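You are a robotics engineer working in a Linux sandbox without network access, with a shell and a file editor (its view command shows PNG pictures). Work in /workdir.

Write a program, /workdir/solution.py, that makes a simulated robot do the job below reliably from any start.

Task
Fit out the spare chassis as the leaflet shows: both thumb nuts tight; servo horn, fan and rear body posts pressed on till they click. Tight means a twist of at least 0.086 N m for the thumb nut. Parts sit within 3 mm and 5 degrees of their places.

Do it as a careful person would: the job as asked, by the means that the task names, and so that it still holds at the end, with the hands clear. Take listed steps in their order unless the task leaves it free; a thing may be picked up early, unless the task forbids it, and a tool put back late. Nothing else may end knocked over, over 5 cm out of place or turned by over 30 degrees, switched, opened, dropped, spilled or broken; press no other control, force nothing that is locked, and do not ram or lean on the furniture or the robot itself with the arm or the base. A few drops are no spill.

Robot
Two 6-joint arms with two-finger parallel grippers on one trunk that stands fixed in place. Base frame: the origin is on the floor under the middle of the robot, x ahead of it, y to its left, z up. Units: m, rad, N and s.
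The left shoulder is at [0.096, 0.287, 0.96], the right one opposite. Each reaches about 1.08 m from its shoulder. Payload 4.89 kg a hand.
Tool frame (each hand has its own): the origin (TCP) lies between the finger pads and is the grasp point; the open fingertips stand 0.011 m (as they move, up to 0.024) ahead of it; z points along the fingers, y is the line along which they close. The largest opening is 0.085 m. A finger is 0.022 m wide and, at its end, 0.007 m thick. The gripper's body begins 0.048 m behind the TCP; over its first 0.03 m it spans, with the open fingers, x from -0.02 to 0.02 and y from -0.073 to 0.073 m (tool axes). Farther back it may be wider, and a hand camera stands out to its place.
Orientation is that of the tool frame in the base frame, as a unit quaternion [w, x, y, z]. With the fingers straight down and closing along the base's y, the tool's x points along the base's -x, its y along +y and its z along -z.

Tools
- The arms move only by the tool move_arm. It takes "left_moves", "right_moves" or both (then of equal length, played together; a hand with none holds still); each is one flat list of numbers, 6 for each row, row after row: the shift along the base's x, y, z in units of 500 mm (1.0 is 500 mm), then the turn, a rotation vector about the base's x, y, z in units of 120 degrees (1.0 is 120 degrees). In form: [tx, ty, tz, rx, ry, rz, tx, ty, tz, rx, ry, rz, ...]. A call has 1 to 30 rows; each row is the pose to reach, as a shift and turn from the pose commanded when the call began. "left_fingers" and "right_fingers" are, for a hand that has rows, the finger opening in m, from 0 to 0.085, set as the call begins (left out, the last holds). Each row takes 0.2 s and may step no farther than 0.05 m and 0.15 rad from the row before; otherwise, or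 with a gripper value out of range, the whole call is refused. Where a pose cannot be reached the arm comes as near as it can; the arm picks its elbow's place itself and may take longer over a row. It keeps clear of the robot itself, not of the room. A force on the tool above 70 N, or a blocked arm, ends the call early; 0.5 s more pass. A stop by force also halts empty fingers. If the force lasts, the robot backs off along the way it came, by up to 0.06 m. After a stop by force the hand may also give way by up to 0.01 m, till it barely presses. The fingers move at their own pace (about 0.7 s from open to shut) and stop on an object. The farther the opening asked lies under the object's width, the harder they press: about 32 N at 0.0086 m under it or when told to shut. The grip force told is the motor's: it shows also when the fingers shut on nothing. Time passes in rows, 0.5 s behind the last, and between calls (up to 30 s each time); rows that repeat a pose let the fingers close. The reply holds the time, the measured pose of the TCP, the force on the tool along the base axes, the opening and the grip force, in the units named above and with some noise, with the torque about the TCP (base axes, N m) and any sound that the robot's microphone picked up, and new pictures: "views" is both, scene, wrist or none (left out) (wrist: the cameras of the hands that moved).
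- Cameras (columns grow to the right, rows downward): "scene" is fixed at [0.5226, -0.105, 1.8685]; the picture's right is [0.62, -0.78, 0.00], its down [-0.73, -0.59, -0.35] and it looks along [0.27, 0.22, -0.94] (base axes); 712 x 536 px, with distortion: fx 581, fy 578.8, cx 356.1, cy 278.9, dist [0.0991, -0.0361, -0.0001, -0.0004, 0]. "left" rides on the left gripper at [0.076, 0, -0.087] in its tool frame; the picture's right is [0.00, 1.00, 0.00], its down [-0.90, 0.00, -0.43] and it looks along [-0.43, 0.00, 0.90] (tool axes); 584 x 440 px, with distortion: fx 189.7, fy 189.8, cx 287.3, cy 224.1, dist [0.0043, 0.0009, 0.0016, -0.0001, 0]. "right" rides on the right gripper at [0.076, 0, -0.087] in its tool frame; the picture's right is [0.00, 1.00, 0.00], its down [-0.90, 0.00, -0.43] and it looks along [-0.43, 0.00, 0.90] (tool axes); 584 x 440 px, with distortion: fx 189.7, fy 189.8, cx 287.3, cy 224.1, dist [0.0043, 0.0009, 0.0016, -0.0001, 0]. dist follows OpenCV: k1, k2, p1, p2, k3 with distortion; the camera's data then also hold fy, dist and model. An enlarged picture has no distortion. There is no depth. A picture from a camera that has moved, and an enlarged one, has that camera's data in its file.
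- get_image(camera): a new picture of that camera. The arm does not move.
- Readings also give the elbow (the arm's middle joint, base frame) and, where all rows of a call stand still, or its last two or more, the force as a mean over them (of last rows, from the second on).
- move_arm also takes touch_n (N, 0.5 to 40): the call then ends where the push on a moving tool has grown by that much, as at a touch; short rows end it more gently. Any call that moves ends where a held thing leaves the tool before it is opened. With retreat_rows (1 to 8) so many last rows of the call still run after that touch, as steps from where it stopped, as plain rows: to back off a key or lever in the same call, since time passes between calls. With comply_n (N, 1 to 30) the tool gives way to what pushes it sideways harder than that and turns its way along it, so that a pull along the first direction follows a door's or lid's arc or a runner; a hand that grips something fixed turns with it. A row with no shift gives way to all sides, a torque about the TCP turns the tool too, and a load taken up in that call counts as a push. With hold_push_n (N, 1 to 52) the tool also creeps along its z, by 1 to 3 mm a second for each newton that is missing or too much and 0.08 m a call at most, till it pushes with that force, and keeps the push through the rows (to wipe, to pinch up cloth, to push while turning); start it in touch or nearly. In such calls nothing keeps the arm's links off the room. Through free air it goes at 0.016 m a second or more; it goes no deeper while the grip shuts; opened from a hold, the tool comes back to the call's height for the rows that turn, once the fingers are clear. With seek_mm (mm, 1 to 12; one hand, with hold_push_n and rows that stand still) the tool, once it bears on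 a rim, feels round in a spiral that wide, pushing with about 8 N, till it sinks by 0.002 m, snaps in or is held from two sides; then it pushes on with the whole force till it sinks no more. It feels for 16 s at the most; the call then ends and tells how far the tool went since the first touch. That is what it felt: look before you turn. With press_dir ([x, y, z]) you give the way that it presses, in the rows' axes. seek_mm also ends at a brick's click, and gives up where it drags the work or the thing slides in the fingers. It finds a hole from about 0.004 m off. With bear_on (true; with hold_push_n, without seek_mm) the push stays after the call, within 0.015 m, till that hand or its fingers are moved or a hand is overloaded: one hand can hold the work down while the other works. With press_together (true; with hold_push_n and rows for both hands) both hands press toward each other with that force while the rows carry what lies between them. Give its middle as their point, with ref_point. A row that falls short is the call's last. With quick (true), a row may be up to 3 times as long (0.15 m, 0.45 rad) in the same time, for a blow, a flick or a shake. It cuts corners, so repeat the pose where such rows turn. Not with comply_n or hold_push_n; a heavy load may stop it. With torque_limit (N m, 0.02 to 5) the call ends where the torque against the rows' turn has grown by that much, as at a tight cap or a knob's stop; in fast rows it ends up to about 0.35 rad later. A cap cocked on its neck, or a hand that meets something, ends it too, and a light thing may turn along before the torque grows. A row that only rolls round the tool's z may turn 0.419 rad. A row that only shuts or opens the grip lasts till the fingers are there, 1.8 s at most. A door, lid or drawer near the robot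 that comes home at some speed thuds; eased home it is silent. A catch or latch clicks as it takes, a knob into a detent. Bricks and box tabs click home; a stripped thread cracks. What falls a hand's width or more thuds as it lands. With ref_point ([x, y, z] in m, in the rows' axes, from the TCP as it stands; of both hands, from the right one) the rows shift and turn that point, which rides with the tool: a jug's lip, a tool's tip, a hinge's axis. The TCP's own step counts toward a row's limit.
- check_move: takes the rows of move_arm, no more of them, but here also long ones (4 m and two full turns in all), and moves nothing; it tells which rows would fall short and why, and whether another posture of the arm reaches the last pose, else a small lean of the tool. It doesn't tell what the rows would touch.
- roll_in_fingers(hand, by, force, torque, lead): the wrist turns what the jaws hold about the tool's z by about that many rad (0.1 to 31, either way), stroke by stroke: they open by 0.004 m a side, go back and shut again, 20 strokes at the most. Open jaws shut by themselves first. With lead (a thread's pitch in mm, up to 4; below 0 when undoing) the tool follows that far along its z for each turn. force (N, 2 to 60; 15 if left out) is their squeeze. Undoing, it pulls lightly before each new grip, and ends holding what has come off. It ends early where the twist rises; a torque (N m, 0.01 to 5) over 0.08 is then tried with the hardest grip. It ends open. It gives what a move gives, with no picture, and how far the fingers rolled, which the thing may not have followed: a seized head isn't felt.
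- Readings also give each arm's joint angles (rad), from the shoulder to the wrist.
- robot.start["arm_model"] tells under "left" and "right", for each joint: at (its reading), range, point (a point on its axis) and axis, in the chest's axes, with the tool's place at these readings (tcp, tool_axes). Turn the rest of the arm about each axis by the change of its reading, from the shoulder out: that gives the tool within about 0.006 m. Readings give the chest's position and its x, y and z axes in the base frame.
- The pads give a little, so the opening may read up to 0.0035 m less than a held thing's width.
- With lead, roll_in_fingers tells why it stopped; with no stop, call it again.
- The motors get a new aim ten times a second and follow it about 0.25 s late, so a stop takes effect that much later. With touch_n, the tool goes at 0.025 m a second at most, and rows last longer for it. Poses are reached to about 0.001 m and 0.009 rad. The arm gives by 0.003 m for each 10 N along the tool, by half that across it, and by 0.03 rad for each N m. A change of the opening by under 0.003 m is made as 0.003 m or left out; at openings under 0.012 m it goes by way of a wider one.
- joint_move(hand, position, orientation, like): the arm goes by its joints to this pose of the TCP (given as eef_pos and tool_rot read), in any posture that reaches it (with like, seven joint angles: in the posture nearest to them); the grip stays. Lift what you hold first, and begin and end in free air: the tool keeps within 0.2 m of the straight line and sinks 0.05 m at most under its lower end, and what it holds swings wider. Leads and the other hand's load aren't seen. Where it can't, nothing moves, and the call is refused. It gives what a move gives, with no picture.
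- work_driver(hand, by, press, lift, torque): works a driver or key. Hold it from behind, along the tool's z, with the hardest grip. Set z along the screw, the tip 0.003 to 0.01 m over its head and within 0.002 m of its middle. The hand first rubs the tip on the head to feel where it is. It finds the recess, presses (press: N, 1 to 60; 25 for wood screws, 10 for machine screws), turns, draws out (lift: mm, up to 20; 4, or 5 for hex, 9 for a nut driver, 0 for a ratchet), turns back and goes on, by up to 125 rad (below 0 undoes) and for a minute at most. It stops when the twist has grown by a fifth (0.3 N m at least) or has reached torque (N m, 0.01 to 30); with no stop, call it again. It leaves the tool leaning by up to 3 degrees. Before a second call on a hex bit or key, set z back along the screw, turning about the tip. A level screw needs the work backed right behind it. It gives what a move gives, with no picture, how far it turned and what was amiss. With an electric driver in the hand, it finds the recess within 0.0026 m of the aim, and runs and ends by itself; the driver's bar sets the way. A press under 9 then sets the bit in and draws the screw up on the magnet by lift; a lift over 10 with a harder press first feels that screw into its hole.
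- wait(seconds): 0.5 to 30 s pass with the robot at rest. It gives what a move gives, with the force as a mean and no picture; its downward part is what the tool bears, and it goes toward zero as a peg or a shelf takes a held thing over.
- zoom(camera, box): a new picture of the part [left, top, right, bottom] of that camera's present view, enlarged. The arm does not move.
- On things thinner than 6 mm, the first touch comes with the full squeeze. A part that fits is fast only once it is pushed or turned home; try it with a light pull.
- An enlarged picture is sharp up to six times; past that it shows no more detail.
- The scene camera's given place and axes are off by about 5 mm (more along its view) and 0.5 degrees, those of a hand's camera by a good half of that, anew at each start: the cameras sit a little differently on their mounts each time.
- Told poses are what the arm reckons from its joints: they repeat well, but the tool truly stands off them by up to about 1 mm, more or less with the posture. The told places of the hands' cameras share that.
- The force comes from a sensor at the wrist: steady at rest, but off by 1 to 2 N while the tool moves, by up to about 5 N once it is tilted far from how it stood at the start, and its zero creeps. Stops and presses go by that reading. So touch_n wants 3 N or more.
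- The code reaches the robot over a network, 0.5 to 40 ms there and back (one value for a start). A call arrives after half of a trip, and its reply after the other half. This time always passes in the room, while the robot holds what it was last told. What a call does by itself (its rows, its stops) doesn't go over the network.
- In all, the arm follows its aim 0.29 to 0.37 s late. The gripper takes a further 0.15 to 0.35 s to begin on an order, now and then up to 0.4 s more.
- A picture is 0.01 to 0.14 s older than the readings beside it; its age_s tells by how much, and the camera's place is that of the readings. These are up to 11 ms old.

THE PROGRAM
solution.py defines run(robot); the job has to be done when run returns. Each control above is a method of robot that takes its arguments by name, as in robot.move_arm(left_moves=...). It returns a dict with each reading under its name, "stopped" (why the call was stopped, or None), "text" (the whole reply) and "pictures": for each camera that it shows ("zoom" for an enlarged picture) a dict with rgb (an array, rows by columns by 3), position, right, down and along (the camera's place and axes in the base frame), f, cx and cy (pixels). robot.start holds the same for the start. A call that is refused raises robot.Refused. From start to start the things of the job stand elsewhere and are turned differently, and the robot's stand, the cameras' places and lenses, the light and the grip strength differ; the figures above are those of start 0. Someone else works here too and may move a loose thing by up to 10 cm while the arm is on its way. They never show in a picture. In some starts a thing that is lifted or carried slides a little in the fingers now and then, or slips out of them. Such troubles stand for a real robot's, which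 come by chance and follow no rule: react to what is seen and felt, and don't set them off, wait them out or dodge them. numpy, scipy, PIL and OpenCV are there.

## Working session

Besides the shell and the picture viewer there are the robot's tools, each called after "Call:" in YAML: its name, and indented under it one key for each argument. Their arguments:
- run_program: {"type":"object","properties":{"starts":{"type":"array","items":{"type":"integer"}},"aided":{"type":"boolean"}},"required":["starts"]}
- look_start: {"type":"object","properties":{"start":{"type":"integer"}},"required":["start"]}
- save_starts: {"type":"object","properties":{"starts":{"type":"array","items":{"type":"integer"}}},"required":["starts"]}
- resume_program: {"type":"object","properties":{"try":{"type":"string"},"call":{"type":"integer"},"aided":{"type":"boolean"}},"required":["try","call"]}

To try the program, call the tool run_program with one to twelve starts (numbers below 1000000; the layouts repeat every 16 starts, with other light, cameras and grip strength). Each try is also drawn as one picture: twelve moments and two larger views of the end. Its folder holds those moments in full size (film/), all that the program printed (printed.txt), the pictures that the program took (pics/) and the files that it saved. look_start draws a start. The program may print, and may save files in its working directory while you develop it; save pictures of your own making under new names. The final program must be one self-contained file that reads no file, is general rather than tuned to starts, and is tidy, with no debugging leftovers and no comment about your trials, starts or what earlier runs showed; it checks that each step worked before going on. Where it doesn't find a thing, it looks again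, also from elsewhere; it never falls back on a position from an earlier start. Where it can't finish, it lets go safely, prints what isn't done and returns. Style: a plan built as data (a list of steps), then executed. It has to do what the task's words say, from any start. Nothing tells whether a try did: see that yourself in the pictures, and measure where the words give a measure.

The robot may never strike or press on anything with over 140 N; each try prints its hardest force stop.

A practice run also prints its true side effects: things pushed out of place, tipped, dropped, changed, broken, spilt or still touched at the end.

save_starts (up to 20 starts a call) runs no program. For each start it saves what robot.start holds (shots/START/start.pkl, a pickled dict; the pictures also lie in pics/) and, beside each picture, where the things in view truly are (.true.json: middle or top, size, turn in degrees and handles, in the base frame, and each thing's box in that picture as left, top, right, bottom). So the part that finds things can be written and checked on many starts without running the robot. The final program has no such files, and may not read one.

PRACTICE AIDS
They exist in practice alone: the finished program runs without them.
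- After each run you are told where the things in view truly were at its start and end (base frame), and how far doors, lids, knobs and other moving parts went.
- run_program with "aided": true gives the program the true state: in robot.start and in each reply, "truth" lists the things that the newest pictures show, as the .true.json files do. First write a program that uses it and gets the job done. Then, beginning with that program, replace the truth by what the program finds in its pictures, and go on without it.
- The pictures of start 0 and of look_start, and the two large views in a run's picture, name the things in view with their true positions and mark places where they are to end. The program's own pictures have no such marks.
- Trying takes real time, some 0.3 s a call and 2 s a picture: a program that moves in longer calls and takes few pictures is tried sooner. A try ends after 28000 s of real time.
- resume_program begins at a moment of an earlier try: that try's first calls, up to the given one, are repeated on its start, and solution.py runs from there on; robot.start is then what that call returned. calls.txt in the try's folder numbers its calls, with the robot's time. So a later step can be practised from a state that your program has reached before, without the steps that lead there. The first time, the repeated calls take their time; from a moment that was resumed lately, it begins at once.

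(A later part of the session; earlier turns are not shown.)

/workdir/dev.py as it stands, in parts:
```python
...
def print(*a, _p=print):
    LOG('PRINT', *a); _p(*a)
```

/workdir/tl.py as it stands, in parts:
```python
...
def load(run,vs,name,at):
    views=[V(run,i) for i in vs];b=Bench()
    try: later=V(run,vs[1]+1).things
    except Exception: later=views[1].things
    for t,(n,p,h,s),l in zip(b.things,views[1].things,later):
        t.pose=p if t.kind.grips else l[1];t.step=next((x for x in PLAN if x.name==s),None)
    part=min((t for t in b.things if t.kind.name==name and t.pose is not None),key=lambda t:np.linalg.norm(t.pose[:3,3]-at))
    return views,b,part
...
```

Call:
run_program:
  starts: [93,94,95,96,97,98,99,100,101,102,103,104]

```text
start 93: the program ran to its end; ended at 1225 s after 791 calls; force stops 0; side effects: none; picture: runs/038_start93/film.png
truly, at the start (base frame, m): spare chassis middle [0.711, 0.214, 0.776], turned -88.0 degrees; saddle pack middle [0.963, -0.246, 0.751], turned 53.0 degrees; saddle pack middle [0.872, 0.192, 0.751], turned -162.0 degrees; battery strap middle [0.735, -0.196, 0.746], turned -165.0 degrees; steering servo middle [0.7, 0.535, 0.76], turned -122.0 degrees; radio receiver middle [0.92, 0.448, 0.748], turned 141.0 degrees; speed control middle [0.994, 0.045, 0.75], turned 90.0 degrees; foam bumper middle [0.827, 0.611, 0.751], turned -121.0 degrees; bumper plate middle [0.975, 0.46, 0.746], turned 98.0 degrees; thumb nut middle [0.773, -0.08, 0.751], turned -93.0 degrees; body post middle [0.842, -0.07, 0.779], turned -90.0 degrees; thumb nut middle [0.798, -0.07, 0.76], turned -90.0 degrees; body post middle [0.886, -0.07, 0.779], turned -90.0 degrees; servo horn middle [0.745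, 0.46, 0.761], turned -90.0 degrees; cooling fan middle [0.914, 0.112, 0.746], turned 153.0 degrees
truly, at the end (base frame, m): spare chassis middle [0.71, 0.213, 0.776], turned -88.0 degrees; saddle pack middle [0.662, 0.23, 0.754], turned 92.0 degrees; saddle pack middle [0.666, 0.159, 0.754], turned 93.0 degrees; battery strap middle [0.663, 0.195, 0.771], turned -88.0 degrees; steering servo middle [0.753, 0.264, 0.763], turned -87.0 degrees; radio receiver middle [0.755, 0.214, 0.751], turned 93.0 degrees; speed control middle [0.757, 0.166, 0.753], turned 93.0 degrees; foam bumper middle [0.703, 0.375, 0.754], turned -87.0 degrees; bumper plate middle [0.703, 0.37, 0.771], turned 2.0 degrees; thumb nut middle [0.66, 0.276, 0.774], turned 125.0 degrees; body post middle [0.69, 0.038, 0.805], turned -68.0 degrees; thumb nut middle [0.667, 0.114, 0.774], turned -43.0 degrees; body post middle [0.744, 0.04, 0.805], turned -91.0 degrees; servo horn middle [0.744, 0.274, 0.785], turned -87.0 degrees; cooling fan middle [0.757, 0.166, 0.767], turned 92.0 degrees
The chassis is fitted out.

start 94: the program ran to its end; ended at 1210 s after 765 calls; force stops 0; side effects: none; picture: runs/038_start94/film.png
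truly, at the start (base frame, m): spare chassis middle [0.817, 0.147, 0.776], turned -96.0 degrees; saddle pack middle [0.957, -0.217, 0.751], turned -131.0 degrees; saddle pack middle [0.646, -0.128, 0.751], turned 154.0 degrees; battery strap middle [0.82, -0.081, 0.762], turned 0.0 degrees; steering servo middle [0.645, 0.383, 0.76], turned -18.0 degrees; radio receiver middle [1.002, 0.516, 0.748], turned 179.0 degrees; speed control middle [0.999, -0.051, 0.75], turned -118.0 degrees; foam bumper middle [0.791, 0.539, 0.751], turned 168.0 degrees; bumper plate middle [0.655, 0.168, 0.746], turned 80.0 degrees; thumb nut middle [0.754, -0.12, 0.76], turned -90.0 degrees; body post middle [0.842, -0.12, 0.779], turned -90.0 degrees; thumb nut middle [0.798, -0.12, 0.76], turned -90.0 degrees; body post middle [0.886, -0.12, 0.779], turned -90.0 degrees; servo horn middle [0.745, 0.41, 0.761], turned -90.0 degrees; cooling fan middle [0.99, 0.062, 0.746], turned 8.0 degrees
truly, at the end (base frame, m): spare chassis middle [0.816, 0.147, 0.776], turned -96.0 degrees; saddle pack middle [0.771, 0.171, 0.754], turned -96.0 degrees; saddle pack middle [0.765, 0.1, 0.754], turned -96.0 degrees; battery strap middle [0.768, 0.136, 0.771], turned 84.0 degrees; steering servo middle [0.866, 0.192, 0.763], turned -96.0 degrees; radio receiver middle [0.861, 0.142, 0.751], turned 84.0 degrees; speed control middle [0.856, 0.094, 0.753], turned 84.0 degrees; foam bumper middle [0.833, 0.309, 0.754], turned -95.0 degrees; bumper plate middle [0.833, 0.304, 0.771], turned 173.0 degrees; thumb nut middle [0.76, 0.055, 0.774], turned -134.0 degrees; body post middle [0.771, -0.023, 0.805], turned -85.0 degrees; thumb nut middle [0.777, 0.217, 0.774], turned -180.0 degrees;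 body post middle [0.825, -0.029, 0.805], turned -76.0 degrees; servo horn middle [0.858, 0.203, 0.785], turned -96.0 degrees; cooling fan middle [0.856, 0.094, 0.767], turned -6.0 degrees
The chassis is fitted out.

start 95: the program ran to its end; ended at 1580 s after 977 calls; force stops 0; side effects: none; picture: runs/038_start95/film.png
truly, at the start (base frame, m): spare chassis middle [0.791, 0.068, 0.776], turned -92.0 degrees; saddle pack middle [0.72, -0.43, 0.751], turned -25.0 degrees; saddle pack middle [0.954, -0.284, 0.751], turned 15.0 degrees; battery strap middle [0.82, -0.181, 0.762], turned 0.0 degrees; steering servo middle [0.806, 0.422, 0.76], turned -65.0 degrees; radio receiver middle [0.645, 0.248, 0.748], turned -178.0 degrees; speed control middle [1.0, 0.06, 0.75], turned -164.0 degrees; foam bumper middle [0.97, 0.283, 0.751], turned 0.0 degrees; bumper plate middle [0.961, 0.469, 0.746], turned 103.0 degrees; thumb nut middle [0.775, -0.225, 0.754], turned -102.0 degrees; body post middle [0.842, -0.22, 0.779], turned -90.0 degrees; thumb nut middle [0.81, -0.223, 0.755], turned -96.0 degrees; body post middle [0.886, -0.22, 0.779], turned -90.0 degrees; servo horn middle [0.745, 0.31, 0.761], turned -90.0 degrees; cooling fan middle [0.964, -0.042, 0.746], turned 164.0 degrees
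truly, at the end (base frame, m): spare chassis middle [0.789, 0.066, 0.776], turned -92.0 degrees; saddle pack middle [0.744, 0.088, 0.754], turned 88.0 degrees; saddle pack middle [0.741, 0.016, 0.754], turned 88.0 degrees; battery strap middle [0.742, 0.052, 0.771], turned 88.0 degrees; steering servo middle [0.836, 0.115, 0.763], turned -92.0 degrees; radio receiver middle [0.835, 0.064, 0.751], turned 88.0 degrees; speed control middle [0.833, 0.016, 0.753], turned 88.0 degrees; foam bumper middle [0.795, 0.229, 0.754], turned -92.0 degrees; bumper plate middle [0.795, 0.225, 0.771], turned 178.0 degrees; thumb nut middle [0.74, -0.029, 0.774], turned -92.0 degrees; body post middle [0.757, -0.107, 0.805], turned -89.0 degrees; thumb nut middle [0.745, 0.133, 0.774], turned 84.0 degrees; body post middle [0.811, -0.108, 0.805], turned -80.0 degrees; servo horn middle [0.828, 0.125, 0.785], turned -92.0 degrees; cooling fan middle [0.833, 0.016, 0.767], turned 88.0 degrees
At the rear thumb nut: the nut does not take the thread this way up.
At the foam bumper: the foam bumper is no longer where it was.
The chassis is fitted out.

start 96: the program ran to its end; ended at 1350 s after 853 calls; force stops 0; side effects: none; picture: runs/038_start96/film.png
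truly, at the start (base frame, m): spare chassis middle [0.712, 0.206, 0.776], turned -76.0 degrees; saddle pack middle [0.904, -0.254, 0.751], turned 92.0 degrees; saddle pack middle [0.834, -0.181, 0.751], turned 89.0 degrees; battery strap middle [0.767, -0.035, 0.762], turned -1.0 degrees; steering servo middle [0.819, 0.563, 0.76], turned -142.0 degrees; radio receiver middle [0.899, 0.199, 0.748], turned -107.0 degrees; speed control middle [0.984, 0.419, 0.75], turned 82.0 degrees; foam bumper middle [1.033, 0.528, 0.751], turned -138.0 degrees; bumper plate middle [0.711, 0.556, 0.746], turned -98.0 degrees; thumb nut middle [0.754, -0.07, 0.76], turned -90.0 degrees; body post middle [0.842, -0.07, 0.779], turned -90.0 degrees; thumb nut middle [0.798, -0.07, 0.76], turned -90.0 degrees; body post middle [0.886, -0.07, 0.779], turned -90.0 degrees; servo horn middle [0.745, 0.46, 0.761], turned -90.0 degrees; cooling fan middle [0.896, -0.137, 0.746], turned 62.0 degrees
truly, at the end (base frame, m): spare chassis middle [0.71, 0.205, 0.776], turned -75.0 degrees; saddle pack middle [0.661, 0.212, 0.754], turned 105.0 degrees; saddle pack middle [0.679, 0.143, 0.754], turned -75.0 degrees; battery strap middle [0.669, 0.178, 0.771], turned -75.0 degrees; steering servo middle [0.741, 0.265, 0.763], turned -75.0 degrees; radio receiver middle [0.754, 0.216, 0.751], turned 105.0 degrees; speed control middle [0.766, 0.169, 0.753], turned -75.0 degrees; foam bumper middle [0.669, 0.362, 0.754], turned -76.0 degrees; bumper plate middle [0.669, 0.358, 0.771], turned -165.0 degrees; thumb nut middle [0.69, 0.099, 0.774], turned -82.0 degrees; body post middle [0.729, 0.03, 0.805], turned -68.0 degrees; thumb nut middle [0.649, 0.256, 0.774], turned 158.0 degrees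; body post middle [0.781, 0.043, 0.805], turned -78.0 degrees; servo horn middle [0.731, 0.272, 0.785], turned -74.0 degrees; cooling fan middle [0.766, 0.169, 0.767], turned 105.0 degrees
At the front battery pack: the chassis is not where it was.
The chassis is fitted out.

start 97: the program ran to its end; ended at 1384 s after 857 calls; force stops 0; side effects: none; picture: runs/038_start97/film.png
truly, at the start (base frame, m): spare chassis middle [0.736, 0.267, 0.776], turned 104.0 degrees; saddle pack middle [0.949, 0.092, 0.751], turned 32.0 degrees; saddle pack middle [0.797, -0.157, 0.751], turned -15.0 degrees; battery strap middle [0.662, -0.054, 0.749], turned 44.0 degrees; steering servo middle [0.676, 0.579, 0.76], turned -140.0 degrees; radio receiver middle [0.958, 0.484, 0.748], turned -137.0 degrees; speed control middle [0.914, 0.327, 0.75], turned 127.0 degrees; foam bumper middle [0.856, 0.633, 0.751], turned -79.0 degrees; bumper plate middle [0.971, 0.541, 0.746], turned -172.0 degrees; thumb nut middle [0.756, -0.001, 0.751], turned -88.0 degrees; body post middle [0.842, -0.02, 0.779], turned -90.0 degrees; thumb nut middle [0.806, -0.001, 0.751], turned -72.0 degrees; body post middle [0.886, -0.02, 0.779], turned -90.0 degrees; servo horn middle [0.745, 0.51, 0.761], turned -90.0 degrees; cooling fan middle [0.969, 0.219, 0.746], turned -171.0 degrees
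truly, at the end (base frame, m): spare chassis middle [0.734, 0.263, 0.776], turned 103.0 degrees; saddle pack middle [0.784, 0.255, 0.754], turned -77.0 degrees; saddle pack middle [0.768, 0.326, 0.754], turned -77.0 degrees; battery strap middle [0.776, 0.289, 0.771], turned -77.0 degrees; steering servo middle [0.703, 0.205, 0.763], turned 103.0 degrees; radio receiver middle [0.69, 0.254, 0.751], turned 103.0 degrees; speed control middle [0.679, 0.301, 0.753], turned 103.0 degrees; foam bumper middle [0.772, 0.105, 0.754], turned 103.0 degrees; bumper plate middle [0.771, 0.11, 0.771], turned -167.0 degrees; thumb nut middle [0.757, 0.368, 0.774], turned -12.0 degrees; body post middle [0.72, 0.439, 0.805], turned -58.0 degrees; thumb nut middle [0.795, 0.211, 0.774], turned 116.0 degrees; body post middle [0.668, 0.426, 0.805], turned -51.0 degrees; servo horn middle [0.713, 0.197, 0.785], turned 104.0 degrees; cooling fan middle [0.679, 0.301, 0.767], turned 103.0 degrees
At the front battery pack: the left arm did not arrive (stopped in row 4 (left hand): the held thing left the tool; the commanded pose is now the measured one).
At the bumper plate: the bumper plate does not sit in its place.
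At the bumper plate: there is no way to take the bumper plate.
The chassis is fitted out.

start 98: the program ran to its end; ended at 1104 s after 694 calls; force stops 0; side effects: none; picture: runs/038_start98/film.png
truly, at the start (base frame, m): spare chassis middle [0.705, 0.163, 0.776], turned 90.0 degrees; saddle pack middle [0.766, -0.258, 0.751], turned 101.0 degrees; saddle pack middle [0.876, 0.071, 0.751], turned -90.0 degrees; battery strap middle [0.82, -0.081, 0.762], turned 0.0 degrees; steering servo middle [0.65, 0.502, 0.76], turned -133.0 degrees; radio receiver middle [0.948, -0.014, 0.748], turned 29.0 degrees; speed control middle [0.971, -0.081, 0.75], turned -8.0 degrees; foam bumper middle [0.86, 0.564, 0.751], turned -37.0 degrees; bumper plate middle [0.921, 0.347, 0.746], turned -66.0 degrees; thumb nut middle [0.767, -0.129, 0.751], turned -89.0 degrees; body post middle [0.842, -0.12, 0.779], turned -90.0 degrees; thumb nut middle [0.798, -0.12, 0.76], turned -90.0 degrees; body post middle [0.886, -0.12, 0.779], turned -90.0 degrees; servo horn middle [0.745, 0.41, 0.761], turned -90.0 degrees; cooling fan middle [0.974, -0.265, 0.746], turned -174.0 degrees
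truly, at the end (base frame, m): spare chassis middle [0.703, 0.162, 0.776], turned 90.0 degrees; saddle pack middle [0.749, 0.214, 0.754], turned -90.0 degrees; saddle pack middle [0.75, 0.142, 0.754], turned 90.0 degrees; battery strap middle [0.75, 0.178, 0.771], turned 90.0 degrees; steering servo middle [0.659, 0.112, 0.763], turned 90.0 degrees; radio receiver middle [0.658, 0.163, 0.751], turned 90.0 degrees; speed control middle [0.658, 0.211, 0.753], turned 90.0 degrees; foam bumper middle [0.704, -0.001, 0.754], turned 90.0 degrees; bumper plate middle [0.704, 0.004, 0.771], turned 0.0 degrees; thumb nut middle [0.749, 0.259, 0.774], turned -140.0 degrees; body post middle [0.675, 0.336, 0.805], turned -60.0 degrees; thumb nut middle [0.75, 0.097, 0.774], turned 153.0 degrees; body post middle [0.729, 0.336, 0.805], turned -52.0 degrees; servo horn middle [0.667, 0.102, 0.785], turned 90.0 degrees; cooling fan middle [0.658, 0.211, 0.767], turned -89.0 degrees
The chassis is fitted out.

start 99: the program ran to its end; ended at 1414 s after 873 calls; force stops 0; side effects: none; picture: runs/038_start99/film.png
truly, at the start (base frame, m): spare chassis middle [0.824, 0.277, 0.776], turned -91.0 degrees; saddle pack middle [0.658, -0.106, 0.751], turned 100.0 degrees; saddle pack middle [0.643, 0.031, 0.751], turned 168.0 degrees; battery strap middle [0.909, 0.055, 0.746], turned -179.0 degrees; steering servo middle [0.634, 0.523, 0.76], turned -124.0 degrees; radio receiver middle [0.966, 0.361, 0.748], turned 7.0 degrees; speed control middle [0.659, 0.158, 0.75], turned -149.0 degrees; foam bumper middle [1.014, 0.527, 0.751], turned -174.0 degrees; bumper plate middle [0.794, 0.682, 0.746], turned 132.0 degrees; thumb nut middle [0.754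, -0.02, 0.76], turned -90.0 degrees; body post middle [0.842, -0.02, 0.779], turned -90.0 degrees; thumb nut middle [0.839, 0.011, 0.751], turned -87.0 degrees; body post middle [0.886, -0.02, 0.779], turned -90.0 degrees; servo horn middle [0.745, 0.51, 0.761], turned -90.0 degrees; cooling fan middle [0.984, -0.035, 0.746], turned 136.0 degrees
truly, at the end (base frame, m): spare chassis middle [0.823, 0.277, 0.776], turned -91.0 degrees; saddle pack middle [0.777, 0.226, 0.754], turned -91.0 degrees; saddle pack middle [0.777, 0.298, 0.754], turned -91.0 degrees; battery strap middle [0.776, 0.262, 0.771], turned 89.0 degrees; steering servo middle [0.869, 0.326, 0.763], turned -91.0 degrees; radio receiver middle [0.868, 0.276, 0.751], turned -91.0 degrees; speed control middle [0.868, 0.228, 0.753], turned 89.0 degrees; foam bumper middle [0.826, 0.44, 0.754], turned -91.0 degrees; bumper plate middle [0.826, 0.436, 0.771], turned 179.0 degrees; thumb nut middle [0.776, 0.181, 0.774], turned 20.0 degrees; body post middle [0.794, 0.104, 0.805], turned -86.0 degrees; thumb nut middle [0.778, 0.343, 0.774], turned -174.0 degrees; body post middle [0.848, 0.103, 0.805], turned -82.0 degrees; servo horn middle [0.861, 0.337, 0.785], turned -91.0 degrees; cooling fan middle [0.868, 0.228, 0.767], turned -180.0 degrees
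At the rear battery pack: the left arm did not arrive (stopped in row 10 (left hand): the held thing left the tool; the commanded pose is now the measured one).
At the battery strap: the fingers did not close on the battery strap.
The chassis is fitted out.

start 100: the program ran to its end; ended at 1068 s after 692 calls; force stops 0; side effects: none; picture: runs/038_start100/film.png
truly, at the start (base frame, m): spare chassis middle [0.748, 0.054, 0.776], turned -96.0 degrees; saddle pack middle [0.627, -0.276, 0.751], turned -91.0 degrees; saddle pack middle [0.892, -0.293, 0.751], turned -136.0 degrees; battery strap middle [0.773, -0.361, 0.746], turned 87.0 degrees; steering servo middle [0.667, 0.344, 0.76], turned -14.0 degrees; radio receiver middle [0.946, 0.221, 0.748], turned 91.0 degrees; speed control middle [0.979, 0.344, 0.75], turned -45.0 degrees; foam bumper middle [0.941, 0.464, 0.751], turned -165.0 degrees; bumper plate middle [0.801, 0.357, 0.75], turned 82.0 degrees; thumb nut middle [0.765, -0.205, 0.751], turned -101.0 degrees; body post middle [0.842, -0.22, 0.779], turned -90.0 degrees; thumb nut middle [0.811, -0.206, 0.751], turned -98.0 degrees; body post middle [0.886, -0.22, 0.779], turned -90.0 degrees; servo horn middle [0.745, 0.31, 0.761], turned -90.0 degrees; cooling fan middle [0.967, 0.093, 0.746], turned -3.0 degrees
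truly, at the end (base frame, m): spare chassis middle [0.746, 0.053, 0.776], turned -96.0 degrees; saddle pack middle [0.702, 0.078, 0.754], turned -96.0 degrees; saddle pack middle [0.695, 0.006, 0.754], turned -96.0 degrees; battery strap middle [0.698, 0.042, 0.771], turned -96.0 degrees; steering servo middle [0.796, 0.098, 0.763], turned -96.0 degrees; radio receiver middle [0.791, 0.048, 0.751], turned 84.0 degrees; speed control middle [0.787, 0.0, 0.753], turned -96.0 degrees; foam bumper middle [0.764, 0.215, 0.754], turned -96.0 degrees; bumper plate middle [0.763, 0.21, 0.771], turned -6.0 degrees; thumb nut middle [0.69, -0.038, 0.774], turned -109.0 degrees; body post middle [0.755, -0.123, 0.805], turned -80.0 degrees; thumb nut middle [0.707, 0.123, 0.774], turned 12.0 degrees; body post middle [0.701, -0.117, 0.805], turned -100.0 degrees; servo horn middle [0.789, 0.109, 0.785], turned -96.0 degrees; cooling fan middle [0.787, 0.0, 0.767], turned -6.0 degrees
The chassis is fitted out.

start 101: the program ran to its end; ended at 1193 s after 696 calls; force stops 0; side effects: none; picture: runs/038_start101/film.png
truly, at the start (base frame, m): spare chassis middle [0.788, 0.293, 0.776], turned -91.0 degrees; saddle pack middle [0.803, -0.118, 0.751], turned -135.0 degrees; saddle pack middle [0.788, -0.229, 0.751], turned -10.0 degrees; battery strap middle [0.842, 0.066, 0.746], turned -174.0 degrees; steering servo middle [0.783, 0.642, 0.76], turned -110.0 degrees; radio receiver middle [0.977, 0.48, 0.748], turned -144.0 degrees; speed control middle [1.002, -0.006, 0.75], turned 59.0 degrees; foam bumper middle [0.986, 0.594, 0.751], turned -141.0 degrees; bumper plate middle [0.959, 0.342, 0.746], turned -169.0 degrees; thumb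 nut middle [0.759, -0.005, 0.751], turned -87.0 degrees; body post middle [0.842, -0.02, 0.779], turned -90.0 degrees; thumb nut middle [0.811, 0.008, 0.751], turned -91.0 degrees; body post middle [0.886, -0.02, 0.779], turned -90.0 degrees; servo horn middle [0.745, 0.51, 0.761], turned -90.0 degrees; cooling fan middle [0.953, 0.197, 0.746], turned -177.0 degrees
truly, at the end (base frame, m): spare chassis middle [0.788, 0.293, 0.776], turned -91.0 degrees; saddle pack middle [0.742, 0.315, 0.754], turned -91.0 degrees; saddle pack middle [0.66, 0.25, 0.751], turned 90.0 degrees; battery strap middle [0.842, 0.066, 0.746], turned -174.0 degrees; steering servo middle [0.834, 0.342, 0.763], turned -91.0 degrees; radio receiver middle [0.833, 0.291, 0.751], turned -91.0 degrees; speed control middle [0.832, 0.244, 0.753], turned 89.0 degrees; foam bumper middle [0.986, 0.594, 0.751], turned -141.0 degrees; bumper plate middle [0.959, 0.342, 0.746], turned -169.0 degrees; thumb nut middle [0.759, -0.005, 0.751], turned -87.0 degrees; body post middle [0.842, -0.02, 0.779], turned -90.0 degrees; thumb nut middle [0.811, 0.008, 0.751], turned -91.0 degrees; body post middle [0.886, -0.02, 0.779], turned -90.0 degrees; servo horn middle [0.826, 0.352, 0.785], turned -92.0 degrees; cooling fan middle [0.832, 0.244, 0.767], turned 179.0 degrees
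At the rear battery pack: the chassis is not where it was.
At the rear battery pack: the chassis is not where it was.
At the rear battery pack: the chassis is not where it was.
At the rear battery pack: the chassis is not where it was.
At the rear battery pack: the fingers did not close on the battery pack.
At the rear battery pack: the chassis is not where it was.
At the rear battery pack: the chassis is not where it was.
At the rear battery pack: the chassis is not where it was.
At the rear battery pack: the chassis is not where it was.
At the rear battery pack: the chassis is not where it was.
At the rear battery pack: the chassis is not where it was.
At the rear battery pack: the chassis is not where it was.
Stopped: the rear battery pack could not be fitted.
Not done: rear battery pack, battery strap, front thumb nut, rear thumb nut, foam bumper, bumper plate, motor side body post, battery side body post.

start 102: the program ran to its end; ended at 1352 s after 832 calls; force stops 0; side effects: none; picture: runs/038_start102/film.png
truly, at the start (base frame, m): spare chassis middle [0.665, 0.255, 0.776], turned -81.0 degrees; saddle pack middle [0.891, -0.097, 0.751], turned 157.0 degrees; saddle pack middle [0.659, -0.052, 0.751], turned -43.0 degrees; battery strap middle [0.96, -0.196, 0.746], turned -154.0 degrees; steering servo middle [0.975, 0.479, 0.76], turned -141.0 degrees; radio receiver middle [0.855, 0.343, 0.748], turned 80.0 degrees; speed control middle [0.888, 0.283, 0.75], turned -118.0 degrees; foam bumper middle [0.939, 0.694, 0.751], turned -23.0 degrees; bumper plate middle [0.941, 0.395, 0.746], turned 159.0 degrees; thumb nut middle [0.754, -0.02, 0.76], turned -90.0 degrees; body post middle [0.842, -0.02, 0.779], turned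 -90.0 degrees; thumb nut middle [0.787, 0.012, 0.751], turned -92.0 degrees; body post middle [0.886, -0.02, 0.779], turned -90.0 degrees; servo horn middle [0.745, 0.51, 0.761], turned -90.0 degrees; cooling fan middle [1.024, -0.001, 0.746], turned -99.0 degrees
truly, at the end (base frame, m): spare chassis middle [0.663, 0.253, 0.776], turned -81.0 degrees; saddle pack middle [0.625, 0.194, 0.754], turned -82.0 degrees; saddle pack middle [0.614, 0.265, 0.754], turned -81.0 degrees; battery strap middle [0.619, 0.23, 0.771], turned -81.0 degrees; steering servo middle [0.7, 0.309, 0.763], turned -81.0 degrees; radio receiver middle [0.708, 0.259, 0.751], turned -81.0 degrees; speed control middle [0.715, 0.212, 0.753], turned 99.0 degrees; foam bumper middle [0.638, 0.413, 0.754], turned -81.0 degrees; bumper plate middle [0.64, 0.409, 0.771], turned -172.0 degrees; thumb nut middle [0.632, 0.15, 0.774], turned -65.0 degrees; body post middle [0.663, 0.077, 0.805], turned -88.0 degrees; thumb nut middle [0.607, 0.31, 0.774], turned 22.0 degrees; body post middle [0.716, 0.085, 0.805], turned -96.0 degrees; servo horn middle [0.69, 0.318, 0.785], turned -82.0 degrees; cooling fan middle [0.715, 0.212, 0.767], turned 99.0 degrees
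At the rear battery pack: the chassis is not where it was.
At the rear battery pack: the chassis is not where it was.
The chassis is fitted out.

start 103: the program ran to its end; ended at 1284 s after 807 calls; force stops 0; side effects: none; picture: runs/038_start103/film.png
truly, at the start (base frame, m): spare chassis middle [0.746, 0.267, 0.776], turned 86.0 degrees; saddle pack middle [0.845, -0.214, 0.751], turned 88.0 degrees; saddle pack middle [0.923, -0.1, 0.751], turned -40.0 degrees; battery strap middle [0.717, -0.129, 0.746], turned -70.0 degrees; steering servo middle [0.643, 0.563, 0.76], turned -156.0 degrees; radio receiver middle [0.944, 0.315, 0.748], turned 178.0 degrees; speed control middle [0.9, 0.459, 0.75], turned -109.0 degrees; foam bumper middle [1.045, 0.511, 0.751], turned 132.0 degrees; bumper plate middle [0.795, 0.7, 0.746], turned -74.0 degrees; thumb nut middle [0.754, -0.02, 0.76], turned -90.0 degrees; body post middle [0.842, -0.02, 0.779], turned -90.0 degrees; thumb nut middle [0.806, 0.0, 0.751], turned -86.0 degrees; body post middle [0.886, -0.02, 0.779], turned -90.0 degrees; servo horn middle [0.745, 0.51, 0.761], turned -90.0 degrees; cooling fan middle [0.891, 0.137, 0.746], turned -110.0 degrees
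truly, at the end (base frame, m): spare chassis middle [0.745, 0.266, 0.776], turned 86.0 degrees; saddle pack middle [0.789, 0.243, 0.754], turned 86.0 degrees; saddle pack middle [0.795, 0.314, 0.754], turned 86.0 degrees; battery strap middle [0.793, 0.278, 0.771], turned 86.0 degrees; steering servo middle [0.696, 0.22, 0.763], turned 86.0 degrees; radio receiver middle [0.7, 0.27, 0.751], turned -94.0 degrees; speed control middle [0.704, 0.318, 0.753], turned -94.0 degrees; foam bumper middle [0.733, 0.104, 0.754], turned 86.0 degrees; bumper plate middle [0.734, 0.109, 0.771], turned 176.0 degrees; thumb nut middle [0.798, 0.359, 0.774], turned -152.0 degrees; body post middle [0.785, 0.437, 0.805], turned -51.0 degrees; thumb nut middle [0.786, 0.198, 0.774], turned 44.0 degrees; body post middle [0.731, 0.442, 0.805], turned -55.0 degrees; servo horn middle [0.704, 0.209, 0.785], turned 86.0 degrees; cooling fan middle [0.704, 0.318, 0.767], turned -94.0 degrees
The chassis is fitted out.

start 104: the program ran to its end; ended at 1572 s after 956 calls; force stops 0; side effects: none; picture: runs/038_start104/film.png
truly, at the start (base frame, m): spare chassis middle [0.725, 0.067, 0.776], turned -94.0 degrees; saddle pack middle [0.742, -0.365, 0.751], turned 8.0 degrees; saddle pack middle [0.879, -0.045, 0.751], turned 108.0 degrees; battery strap middle [0.717, -0.177, 0.756], turned -177.0 degrees; steering servo middle [0.858, 0.415, 0.76], turned 144.0 degrees; radio receiver middle [1.005, 0.249, 0.748], turned 75.0 degrees; speed control middle [0.913, 0.098, 0.75], turned 145.0 degrees; foam bumper middle [0.782, 0.455, 0.751], turned -174.0 degrees; bumper plate middle [0.945, 0.488, 0.746], turned -84.0 degrees; thumb nut middle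 [0.754, -0.22, 0.76], turned -90.0 degrees; body post middle [0.842, -0.22, 0.779], turned -90.0 degrees; thumb nut middle [0.809, -0.216, 0.755], turned -86.0 degrees; body post middle [0.886, -0.22, 0.779], turned -90.0 degrees; servo horn middle [0.745, 0.31, 0.761], turned -90.0 degrees; cooling fan middle [0.902, -0.306, 0.746], turned 84.0 degrees
truly, at the end (base frame, m): spare chassis middle [0.721, 0.066, 0.776], turned -93.0 degrees; saddle pack middle [0.672, 0.016, 0.754], turned 87.0 degrees; saddle pack middle [0.676, 0.088, 0.754], turned -93.0 degrees; battery strap middle [0.673, 0.053, 0.771], turned -93.0 degrees; steering servo middle [0.77, 0.113, 0.763], turned -93.0 degrees; radio receiver middle [0.767, 0.063, 0.751], turned -93.0 degrees; speed control middle [0.764, 0.015, 0.753], turned 87.0 degrees; foam bumper middle [0.73, 0.228, 0.754], turned -93.0 degrees; bumper plate middle [0.731, 0.224, 0.771], turned -3.0 degrees; thumb nut middle [0.679, 0.134, 0.774], turned 166.0 degrees; body post middle [0.685, -0.106, 0.805], turned -75.0 degrees; thumb nut middle [0.669, -0.028, 0.774], turned -101.0 degrees; body post middle [0.738, -0.109, 0.805], turned -72.0 degrees; servo horn middle [0.761, 0.124, 0.785], turned -94.0 degrees; cooling fan middle [0.764, 0.015, 0.767], turned 177.0 degrees
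At the front battery pack: the chassis is not where it was.
At the front battery pack: the right arm did not arrive (stopped in row 10 (right hand): the held thing left the tool; the commanded pose is now the measured one).
At the front battery pack: the chassis is not where it was.
At the front battery pack: the chassis is not where it was.
At the battery strap: the battery strap does not sit in its place.
At the bumper plate: the left arm did not arrive (stopped in row 15 (left hand): the held thing left the tool; the commanded pose is now the measured one).
At the bumper plate: the fingers did not close on the bumper plate.
At the motor side body post: the right arm did not arrive (stopped in row 5 (right hand): the held thing left the tool; the commanded pose is now the measured one).
The chassis is fitted out.
```

```bash
cd /workdir; ls runs/038_start101 | head; ls runs/038_start101/pics | wc -l; sed -n 195,260p runs/038_start101/calls.txt | cut -c1-200; sed -n '/^def fit_edges/,/^def mount_error/p' src/30_view.py
```

```text
calls.txt
film
film.png
pics
printed.txt
solution.py
358
195 305.0 s move_arm
196 306.0 s wait
197 306.0 s zoom
198 313.1 s move_arm
199 314.1 s wait
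200 314.1 s zoom
201 315.0 s move_arm
202 317.2 s move_arm
203 318.7 s move_arm
204 319.7 s wait
205 319.7 s zoom
206 321.2 s move_arm
207 324.0 s move_arm
208 325.0 s wait
209 325.0 s zoom
210 326.8 s move_arm
211 327.8 s wait
212 327.8 s zoom
213 329.8 s move_arm
214 331.5 s move_arm
215 332.9 s move_arm
216 334.1 s move_arm
217 335.1 s wait
218 335.1 s zoom
219 340.7 s move_arm
220 341.7 s wait
221 341.7 s zoom
222 343.5 s move_arm
223 344.5 s wait
224 344.5 s zoom
225 349.2 s move_arm
226 350.2 s wait
227 350.2 s zoom
228 351.1 s move_arm
229 353.3 s move_arm
230 354.9 s move_arm
231 355.9 s wait
232 355.9 s zoom
233 357.4 s move_arm
234 359.5 s move_arm
235 360.5 s wait
236 360.5 s zoom
237 362.7 s move_arm
238 363.7 s wait
239 363.7 s zoom
240 365.4 s move_arm
241 367.1 s move_arm
242 368.5 s move_arm
243 369.9 s move_arm
244 371.7 s move_arm
245 372.9 s move_arm
246 373.8 s move_arm
247 374.8 s wait
248 374.8 s zoom
249 378.8 s move_arm
250 382.5 s move_arm
251 383.5 s wait
252 383.5 s zoom
253 384.8 s move_arm
254 385.8 s wait
255 385.8 s zoom
256 393.5 s move_arm
257 399.1 s move_arm
258 400.1 s wait
259 400.1 s zoom
260 401.0 s move_arm
def fit_edges(sights, pose, slack, reach=2.5 * MM, prior=None, axes=np.eye(3)):
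    """Moves a pose until the model's outlines lie on edges.

    slack: how far the pose is expected to be from the prior, along and about the given axes (mm, degrees).
    Gives the pose and the share of the outline that met an edge.
    """
    prior = pose if prior is None else prior
    frame = np.kron(np.eye(2), axes.T) / (np.array(slack) * np.repeat([MM, DEG], 3))[:, None]
    stiffness = frame.T @ frame
    finest = max(0.5 * MM, 1.6 * min(view.depth(pose[:3, 3]) / view.focal for view, _ in sights))
    for round_, reach in enumerate(np.r_[np.geomspace(max(reach, finest), finest, 6), finest, finest]):
        if round_ in (0, 4):
            outlines = [(view, *outline(pose)) for view, outline in sights]
        found = [(points, *view.find_edges(points, tangents @ pose[:3, :3].T, reach))
                 for view, local, tangents in outlines if len(local) for points in [apply(pose, local)]]
        if not found:
            return pose, 0.0
        points, normals, offsets, strength = map(np.concatenate, zip(*found))
        jacobian = np.c_[normals, np.cross(points - pose[:3, 3], normals)]
        away = np.r_[pose[:3, 3] - prior[:3, 3], turn_vector(pose[:3, :3] @ prior[:3, :3].T)]
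        trust, step = np.clip(strength / 0.12, 0, 1) ** 2, np.zeros(6)
        for _ in range(8):
            weights = trust / (1 + ((offsets - jacobian @ step) / (0.3 * reach)) ** 2) / reach ** 2
            step = np.linalg.solve(jacobian.T @ (jacobian * weights[:, None]) + stiffness,
                                   jacobian.T @ (weights * offsets) - stiffness @ away)
        pose = make_pose(pose[:3, 3] + step[:3], turn(step[3:]) @ pose[:3, :3])
    return pose, np.mean((abs(offsets - jacobian @ step) < 0.6 * finest) & (strength > 0.04))


def mount_error(views):
```

```bash
cd /workdir && ls runs/038_start101/pics | sed -n 95,175p | tr '\n' ' '; cat runs/038_start101/pics/$(ls runs/038_start101/pics | grep json | sed -n 60p); sed -n 1,150p src/30_view.py; diff old/src_6/70_job.py src/70_job.py; ls t2*.py; cat t21.py
```

```text
192_zoom.json 192_zoom.png 196_zoom.json 196_zoom.png 199_zoom.json 199_zoom.png 204_zoom.json 204_zoom.png 209_zoom.json 209_zoom.png 212_zoom.json 212_zoom.png 218_zoom.json 218_zoom.png 222_zoom.json 222_zoom.png 225_zoom.json 225_zoom.png 228_zoom.json 228_zoom.png 234_zoom.json 234_zoom.png 238_zoom.json 238_zoom.png 241_zoom.json 241_zoom.png 247_zoom.json 247_zoom.png 251_zoom.json 251_zoom.png 254_zoom.json 254_zoom.png 257_zoom.json 257_zoom.png 262_zoom.json 262_zoom.png 267_zoom.json 267_zoom.png 270_zoom.json 270_zoom.png 279_zoom.json 279_zoom.png 284_zoom.json 284_zoom.png 287_zoom.json 287_zoom.png 292_zoom.json 292_zoom.png 297_zoom.json 297_zoom.png 301_zoom.json 301_zoom.png 304_zoom.json 304_zoom.png 312_zoom.json 312_zoom.png 316_zoom.json 316_zoom.png 319_zoom.json 319_zoom.png 322_zoom.json 322_zoom.png 328_zoom.json 328_zoom.png 332_zoom.json 332_zoom.png 335_zoom.json 335_zoom.png 344_zoom.json 344_zoom.png 348_zoom.json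 348_zoom.png 351_zoom.json 351_zoom.png 355_zoom.json 355_zoom.png 358_zoom.json 358_zoom.png 361_zoom.json 361_zoom.png 366_zoom.json {"position": [0.8313, 0.1969, 0.8607], "right": [-0.9996, 0.0268, -0.0023], "down": [0.0211, 0.8363, 0.5479], "along": [0.0166, 0.5477, -0.8366], "f": 562.8, "cx": 297.2, "cy": 202.8, "age_s": 0.045}
# ---------------------------------------------------------------------------- pictures and edge fits

MAT_RGB = np.array([125.0, 170.0, 160.0])
# Ranges of log brightness, log red over green and log blue over green, with the mat at MAT_RGB.
COLOURS = {
    "mat": (4.1, 5.6, -0.36, -0.19, -0.13, 0.00), "black": (2.4, 4.35, -0.16, 0.14, -0.25, 0.05),
    "carbon": (3.2, 4.9, -0.08, 0.12, -0.24, 0.02), "foam": (3.5, 4.7, -0.15, 0.03, -0.10, 0.02),
    "steel": (4.3, 5.8, -0.09, 0.10, -0.25, -0.02), "white": (4.6, 6.5, -0.08, 0.10, -0.16, 0.06),
    "cream": (4.2, 6.2, -0.04, 0.12, -0.38, -0.15), "gold": (3.5, 6.2, -0.08, 0.28, -1.00, -0.42),
    "yellow": (4.1, 5.6, -0.02, 0.20, -1.90, -0.65), "orange": (4.0, 5.4, 0.35, 0.85, -0.95, -0.35),
    "red": (3.6, 5.3, 0.55, 1.80, -0.28, 0.05), "purple": (3.0, 5.8, 0.25, 1.50, 0.25, 1.50),
    "blue": (2.8, 5.8, -2.80, -0.35, 0.08, 0.90), "green": (3.5, 5.4, -0.95, -0.33, -0.65, -0.25)}
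LABELS = {name: label for label, name in enumerate([*COLOURS, "any", "fingers"])}
LABELS["mirror"] = LABELS["any"]
POLISHED = ("gold", "purple", "blue", "steel")


def mat_colour(rgb, before):
    """The colour of the cutting mat in this picture, which serves as the white balance."""
    pixels = rgb[::4, ::4].reshape(-1, 3) + 1.0
    red, blue = pixels[:, 0] / pixels[:, 1], pixels[:, 2] / pixels[:, 1]
    teal = (red > 0.62) & (red < 0.86) & (blue > 0.76) & (blue < 1.1) & (pixels[:, 1] > 0.5 * before[1])
    return np.median(pixels[teal], axis=0) if teal.mean() > 0.12 else before


class View:
    """A picture of a hand camera, with the camera's calibrated pose."""

    def __init__(self, picture, arm):
        axes, _, back = np.linalg.svd(np.c_[picture["right"], picture["down"], picture["along"]])
        told = make_pose(picture["position"], axes @ back)
        self.rgb, self.focal = picture["rgb"], picture["f"]
        self.centre = np.array([picture["cx"], picture["cy"]])
        self.size = np.array(self.rgb.shape[1::-1])
        self.frame, self.hand = told @ arm.mount_error, told @ inverse(CAMERA)
        self.width = arm.width
        self.mat_rgb = arm.mat_rgb = mat_colour(self.rgb, arm.mat_rgb)

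    @property
    def eye(self):
        return self.frame[:3, 3]

    @property
    def fingers(self):
        return finger_model(self.width), self.hand

    def depth(self, points):
        return (points - self.eye) @ self.frame[:3, 2]

    def project(self, points):
        seen = (points - self.eye) @ self.frame[:3, :3]
        return self.focal * seen[..., :2] / np.maximum(seen[..., 2:], 0.01) + self.centre

    def rays(self, pixels):
        return np.c_[(pixels - self.centre) / self.focal, np.ones(len(pixels))] @ self.frame[:3, :3].T

    def on_plane(self, pixels, height):
        rays = self.rays(pixels)
        return self.eye + rays * (height - self.eye[2]) / np.minimum(rays[:, 2:], -0.05)

    def shows(self, pixels, border=0):
        return ((pixels >= border) & (pixels <= self.size - 1 - border)).all(-1)

    @cached_property
    def contrast(self):
        """The picture in a form that makes more of a change of colour than of a shadow."""
        level = np.log(cv2.GaussianBlur(self.rgb.astype(np.float32), (0, 0), 0.8) + 20)
        return level - 0.6 * level.mean(2, keepdims=True)

    @cached_property
    def colours(self):
        """How well each pixel fits each colour class."""
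        smooth = cv2.GaussianBlur(self.rgb.astype(np.float32), (0, 0), 0.8)
        level = np.log(smooth * (MAT_RGB / self.mat_rgb).astype(np.float32) + 12)
        features = (level.mean(2), level[..., 0] - level[..., 1], level[..., 2] - level[..., 1])
        glare = 0.6 * (smooth[..., :2].min(2) > 240)
        fits = []
        for name, ranges in COLOURS.items():
            miss = sum(((feature - np.clip(feature, low, high)) / softness) ** 2
                       for feature, low, high, softness in zip(features, ranges[::2], ranges[1::2], (0.25, 0.06, 0.07)))
            fits.append(np.maximum(np.exp(-miss), glare) if name in POLISHED else np.exp(-miss))
        return np.array(fits + [np.full(glare.shape, 0.5)] * 2, np.float32)

    def paint(self, labels, model, pose, corner=(0, 0), colour=None):
        """Draws a model's colour classes into a label picture whose top left is at this pixel."""
        from_above = apply(inverse(pose), self.eye)[2] > 0
        for solid in model if from_above else [solid for solid in model[::-1] if not solid.is_mark]:
            if solid.colour:
                ring = cv2.convexHull(((self.project(apply(pose, solid.corners)) - corner) * 16).astype(np.int32))
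                cv2.fillConvexPoly(labels, ring, LABELS[colour or solid.colour], shift=4)

    def outline(self, model, pose, others, spacing):
        """Visible points on the outlines of a model, and the outlines' directions there."""
        eye = apply(inverse(pose), self.eye)
        points, tangents, owners = [], [], []
        for index, solid in enumerate(model):
            if not solid.exact or (solid.is_mark and eye[2] < solid.corners[0, 2] + 0.02):
                continue
            ring = solid.corners[cv2.convexHull(self.project(apply(pose, solid.corners)).astype(np.float32),
                                                returnPoints=False)[:, 0]]
            sides = np.roll(ring, -1, 0) - ring
            ends = np.cumsum(np.linalg.norm(sides, axis=1))
            stations = np.arange(spacing / 2, ends[-1], spacing)
            side = np.searchsorted(ends, stations)
            points.append(ring[side] + sides[side] + unit(sides[side]) * (stations - ends[side])[:, None])
            tangents.append(unit(sides[side]))
            owners.append(np.full(len(side), index))
        points, tangents, owners = map(np.concatenate, (points, tangents, owners))
        placed = apply(pose, points)
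        pixels = self.project(placed)
        visible = self.shows(pixels, 6)
        margins = np.array([-0.1 * MM if solid.is_mark else 0.2 * MM for solid in model])[owners]
        for solids, where in [(model, pose)] + others:
            back = inverse(where)
            for index, solid in enumerate(solids):
                if not solid.has_body:
                    continue
                box = self.project(apply(where, solid.corners))
                near = visible & ((pixels > box.min(0) - 9) & (pixels < box.max(0) + 9)).all(1)
                near &= (owners != index) | (solids is not model)
                if near.any():
                    margin = margins[near, None] if solids is model else 0.5 * MM
                    visible[near] = ~solid.hides(apply(back, placed[near]), apply(back, self.eye), margin)
        return points[visible], tangents[visible]

    def sight(self, model, others=(), spacing=0.8 * MM):
        """This view, and what gives a model's outline in it; other placed models may hide that."""
        return self, lambda pose: self.outline(model, pose, list(others), spacing)

    def edges_on(self, model, pose):
        """Points on a model where this picture shows an edge, and the edges' directions there."""
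        smooth = cv2.GaussianBlur(self.contrast, (0, 0), 1.2)
        slopes = np.array([cv2.Sobel(smooth, -1, *order) for order in ((1, 0), (0, 1))])
        slopes = np.take_along_axis(slopes, (slopes ** 2).sum(0).argmax(2)[None, ..., None], 3)[..., 0]
        rows, columns = np.nonzero(cv2.Canny(*(slopes * 1000).astype(np.int16), 130, 260, L2gradient=True))
        rays = self.rays(np.c_[columns, rows])

        def depths(solids, where, margin):
            eye, local = apply(inverse(where), self.eye), rays @ where[:3, :3]
            return np.min([solid.depths(eye, local, margin) for solid in solids if solid.has_body], 0)

        depth = depths(model, pose, 0.4 * MM)
        chosen = np.flatnonzero(depth + 2 * MM < depths(*self.fingers, 0.5 * MM))
        chosen = chosen[::len(chosen) // 500 + 1]
        points = self.eye + rays[chosen] * depth[chosen, None]
        tangents = unit((slopes[::-1, rows[chosen], columns[chosen]].T * [1, -1]) @ self.frame[:3, :2].T)
        normals, offsets, _ = self.find_edges(points, tangents, 0.5 * MM)
        return apply(inverse(pose), points + normals * offsets[:, None]), tangents @ pose[:3, :3]

138,143c138
<             twins = [pose, part.kind.overturned(pose)]
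<             if part.kind is RECEIVER:
<                 pose = max(twins, key=lambda twin: lettering(views, twin))
<             elif part.kind.two_faced:
<                 pose = max(twins, key=lambda twin: twin[:3, Z] @ part.pose[:3, Z])
<             part.pose = pose
---
>             part.pose = right_face_up(part.kind, views, pose, part.pose)
283a279
>         """Opens the fingers and withdraws; from a long part that leans on it, the hand draws back along its axis."""
285a282,283
>         if part.box(0)[:, 2].max() > TABLE + 0.12 and tilt_of(part.pose) > 45 * DEG:
>             arm.travel(shifted(arm.aim, arm.aim[:3, Z] * -0.08), stride=5 * MM)
312c310
<             self.follow_chassis(views[-1])
---
>             self.follow_chassis(*views)
416a415,424
>     def choose_route(self, part, step):
>         """The way on for a part; where there seems to be none, the table is looked over from elsewhere."""
>         for aside in (0.0, 0.09, -0.09):
>             if aside:
>                 self.bench.map_clutter(self.overview(aside))
>             route, final = self.bench.route(list(self.arms.values()), part, step)
>             if route:
>                 return route, final
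>         raise Trouble(f"there is no way to take the {part.kind.name}")
> 
423c431
<             route, final = self.bench.route(list(self.arms.values()), part, step)
---
>             route, final = self.choose_route(part, step)
t2.py
t20.py
t20b.py
t21.py
t22.py
t23.py
t24.py
t25.py
t26.py
t27.py
import pickle,sys,numpy as np
O=sum((pickle.load(open(f,'rb')) for f in sys.argv[1:]),[]);K=list(O[0][2])
print(' '*24,*['%-14s'%k for k in K])
for n in dict.fromkeys(o[1] for o in O):
    E={k:np.array([o[2][k] for o in O if o[1]==n]) for k in K}
    print('%-20s %2d'%(n[:20],len(E[K[0]])),*['%+.1f %.2f %.2f'%(E[k][:,0].mean(),E[k][:,0].std(),E[k][:,1].std()) for k in K])
```

```bash
cd /workdir && cat mont.py; cat t20.py; python - <<'E'
import glob,json
fs=sorted(glob.glob('runs/038_start101/pics/*_zoom.json'))
for f in fs:
    n=int(f.split('/')[-1][:3])
    if 205<n<345: d=json.load(open(f));print(n,d['position'],d['f'])
E
```

```text
import sys
from PIL import Image
def mont(files,out,cols=2,scale=1.0):
    ims=[Image.open(f).convert('RGB') if isinstance(f,str) else f for f in files]
    ims=[i.resize((int(i.width*scale),int(i.height*scale)),Image.LANCZOS) for i in ims]
    w=max(i.width for i in ims);h=max(i.height for i in ims)
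    rows=(len(ims)+cols-1)//cols
    M=Image.new('RGB',(w*cols,h*rows))
    for k,i in enumerate(ims): M.paste(i,((k%cols)*w,(k//cols)*h))
    M.save(out)
if __name__=='__main__':
    mont(sys.argv[4:],sys.argv[1],int(sys.argv[2]),float(sys.argv[3]))
from dv import *
import re,collections,core,os
def lineups(runs):
    for f in sorted(sum((glob.glob('runs/%s_*/log.txt'%r) for r in runs),[])):
        run=f[5:-8];cur=None;seen=set()
        if not os.path.exists('runs/%s/views'%run): continue
        for l in open(f):
            if l.startswith('> line_up'):
                st=[s for s in PLAN if ' '+s.name+' [' in l][-1];cur=(st,[]) if st.name not in seen else None;seen.add(st.name)
            elif cur and l.startswith('  view'): cur[1].append(int(l.split()[1]))
            elif cur and l.startswith(('> seat','!')):
                if l[0]=='>' and len(cur[1])>=2: yield run,cur[0],cur[1][:2]
                cur=None
def others(v):
    o=[]
    for n,p,h,s in v.things[1:]:
        if h is not None: o.append((BY[n].model,v.hand@h))
        elif p is not None and s: o.append((BY[n].model,p))
    return o+[v.fingers]
def fit(model,vs,p,reach,slack=(3,3,.3,.05,.05,1)):
    return fit_edges([v.sight(model,others(v)) for v in vs],p,slack,reach*MM,levelled(p,TABLE))[0]
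M0=CHASSIS.model
M1=list(M0)+[Solid(s.colour,flat(s.corners[abs(s.corners[:,2]-s.corners[:,2].max())<1e-9][:,:2]/MM,s.corners[:,2].max()/MM)) for s in M0[4:24] if abs(s.corners[:,2].min()-.002)<1e-9 and s.corners[:,2].max()<.016]
out=[]
for run,st,(i,j) in lineups(sys.argv[2:]):
    a,b=V(run,i),V(run,j)
    T=[t for t in (a.truth or []) if 'chassis' in t['name']]
    if not T or st.base is not CHASSIS: continue
    R=spin(T[0]['yaw']*DEG);C=make_pose(np.array(T[0]['centre'])*[1,1,0]+UP*TABLE+R@[.016,0,0],R);p0=a.things[0][1];r={}
    for n,M in (('',M0),('m',M1)):
        p1=fit(M,[a],p0,3);r['hi'+n]=p1;r['seq'+n]=fit(M,[b],p1,3);r['joint'+n]=fit(M,[a,b],p1,3);r['near'+n]=fit(M,[b],p1,1.2,(.5,.5,.3,.05,.05,.3))
    out.append((run,st.name,{k:(apply(p,st.place[:3,3])-apply(C,st.place[:3,3]))@R*1000 for k,p in r.items()}))
pickle.dump(out,open(sys.argv[1],'wb'))
209 [0.8353, 0.3199, 0.9412] 571.3
212 [0.835, 0.3194, 0.8706] 586.5
218 [0.8344, 0.3194, 0.8944] 764.5
222 [0.8973, 0.4351, 0.9193] 847.9
225 [0.8431, 0.5066, 0.9193] 1119.1
228 [0.9021, 0.4246, 0.8975] 1142.6
234 [0.9024, 0.4253, 0.8482] 609.3
238 [0.8315, 0.1945, 0.9315] 559.8
241 [0.8313, 0.1969, 0.8607] 562.8
247 [0.831, 0.1969, 0.8851] 780.2
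251 [0.8466, 0.2673, 0.9136] 1056.0
254 [0.8511, 0.1777, 0.914] 915.8
257 [0.8641, 0.192, 0.8957] 1135.2
262 [0.8646, 0.1922, 0.8455] 609.3
267 [0.7419, 0.2463, 0.9298] 596.0
270 [0.7433, 0.2443, 0.8764] 540.8
279 [0.7426, 0.2449, 0.9013] 774.9
284 [0.7675, -0.1768, 0.9375] 563.1
287 [0.705, -0.1134, 0.9373] 652.3
292 [0.7286, -0.0435, 0.8902] 946.8
297 [0.7302, -0.044, 0.839] 605.7
301 [0.6392, 0.3163, 0.9264] 508.7
304 [0.6381, 0.317, 0.8551] 571.6
312 [0.6386, 0.3161, 0.8777] 769.2
316 [0.7109, -0.2915, 0.9366] 676.3
319 [0.7266, -0.2013, 0.9369] 574.9
322 [0.6886, -0.2117, 0.8821] 886.6
328 [0.6885, -0.2113, 0.832] 605.7
332 [0.7399, 0.1396, 0.9187] 468.2
335 [0.7377, 0.1399, 0.8472] 501.8
344 [0.7398, -0.2198, 1.1594] 295.3
```

```bash
cd /workdir && p=runs/038_start101/pics; python mont.py /tmp/m.png 3 0.8 $p/301_zoom.png $p/304_zoom.png $p/312_zoom.png $p/332_zoom.png $p/335_zoom.png $p/344_zoom.png
```

```text
(no output)
```

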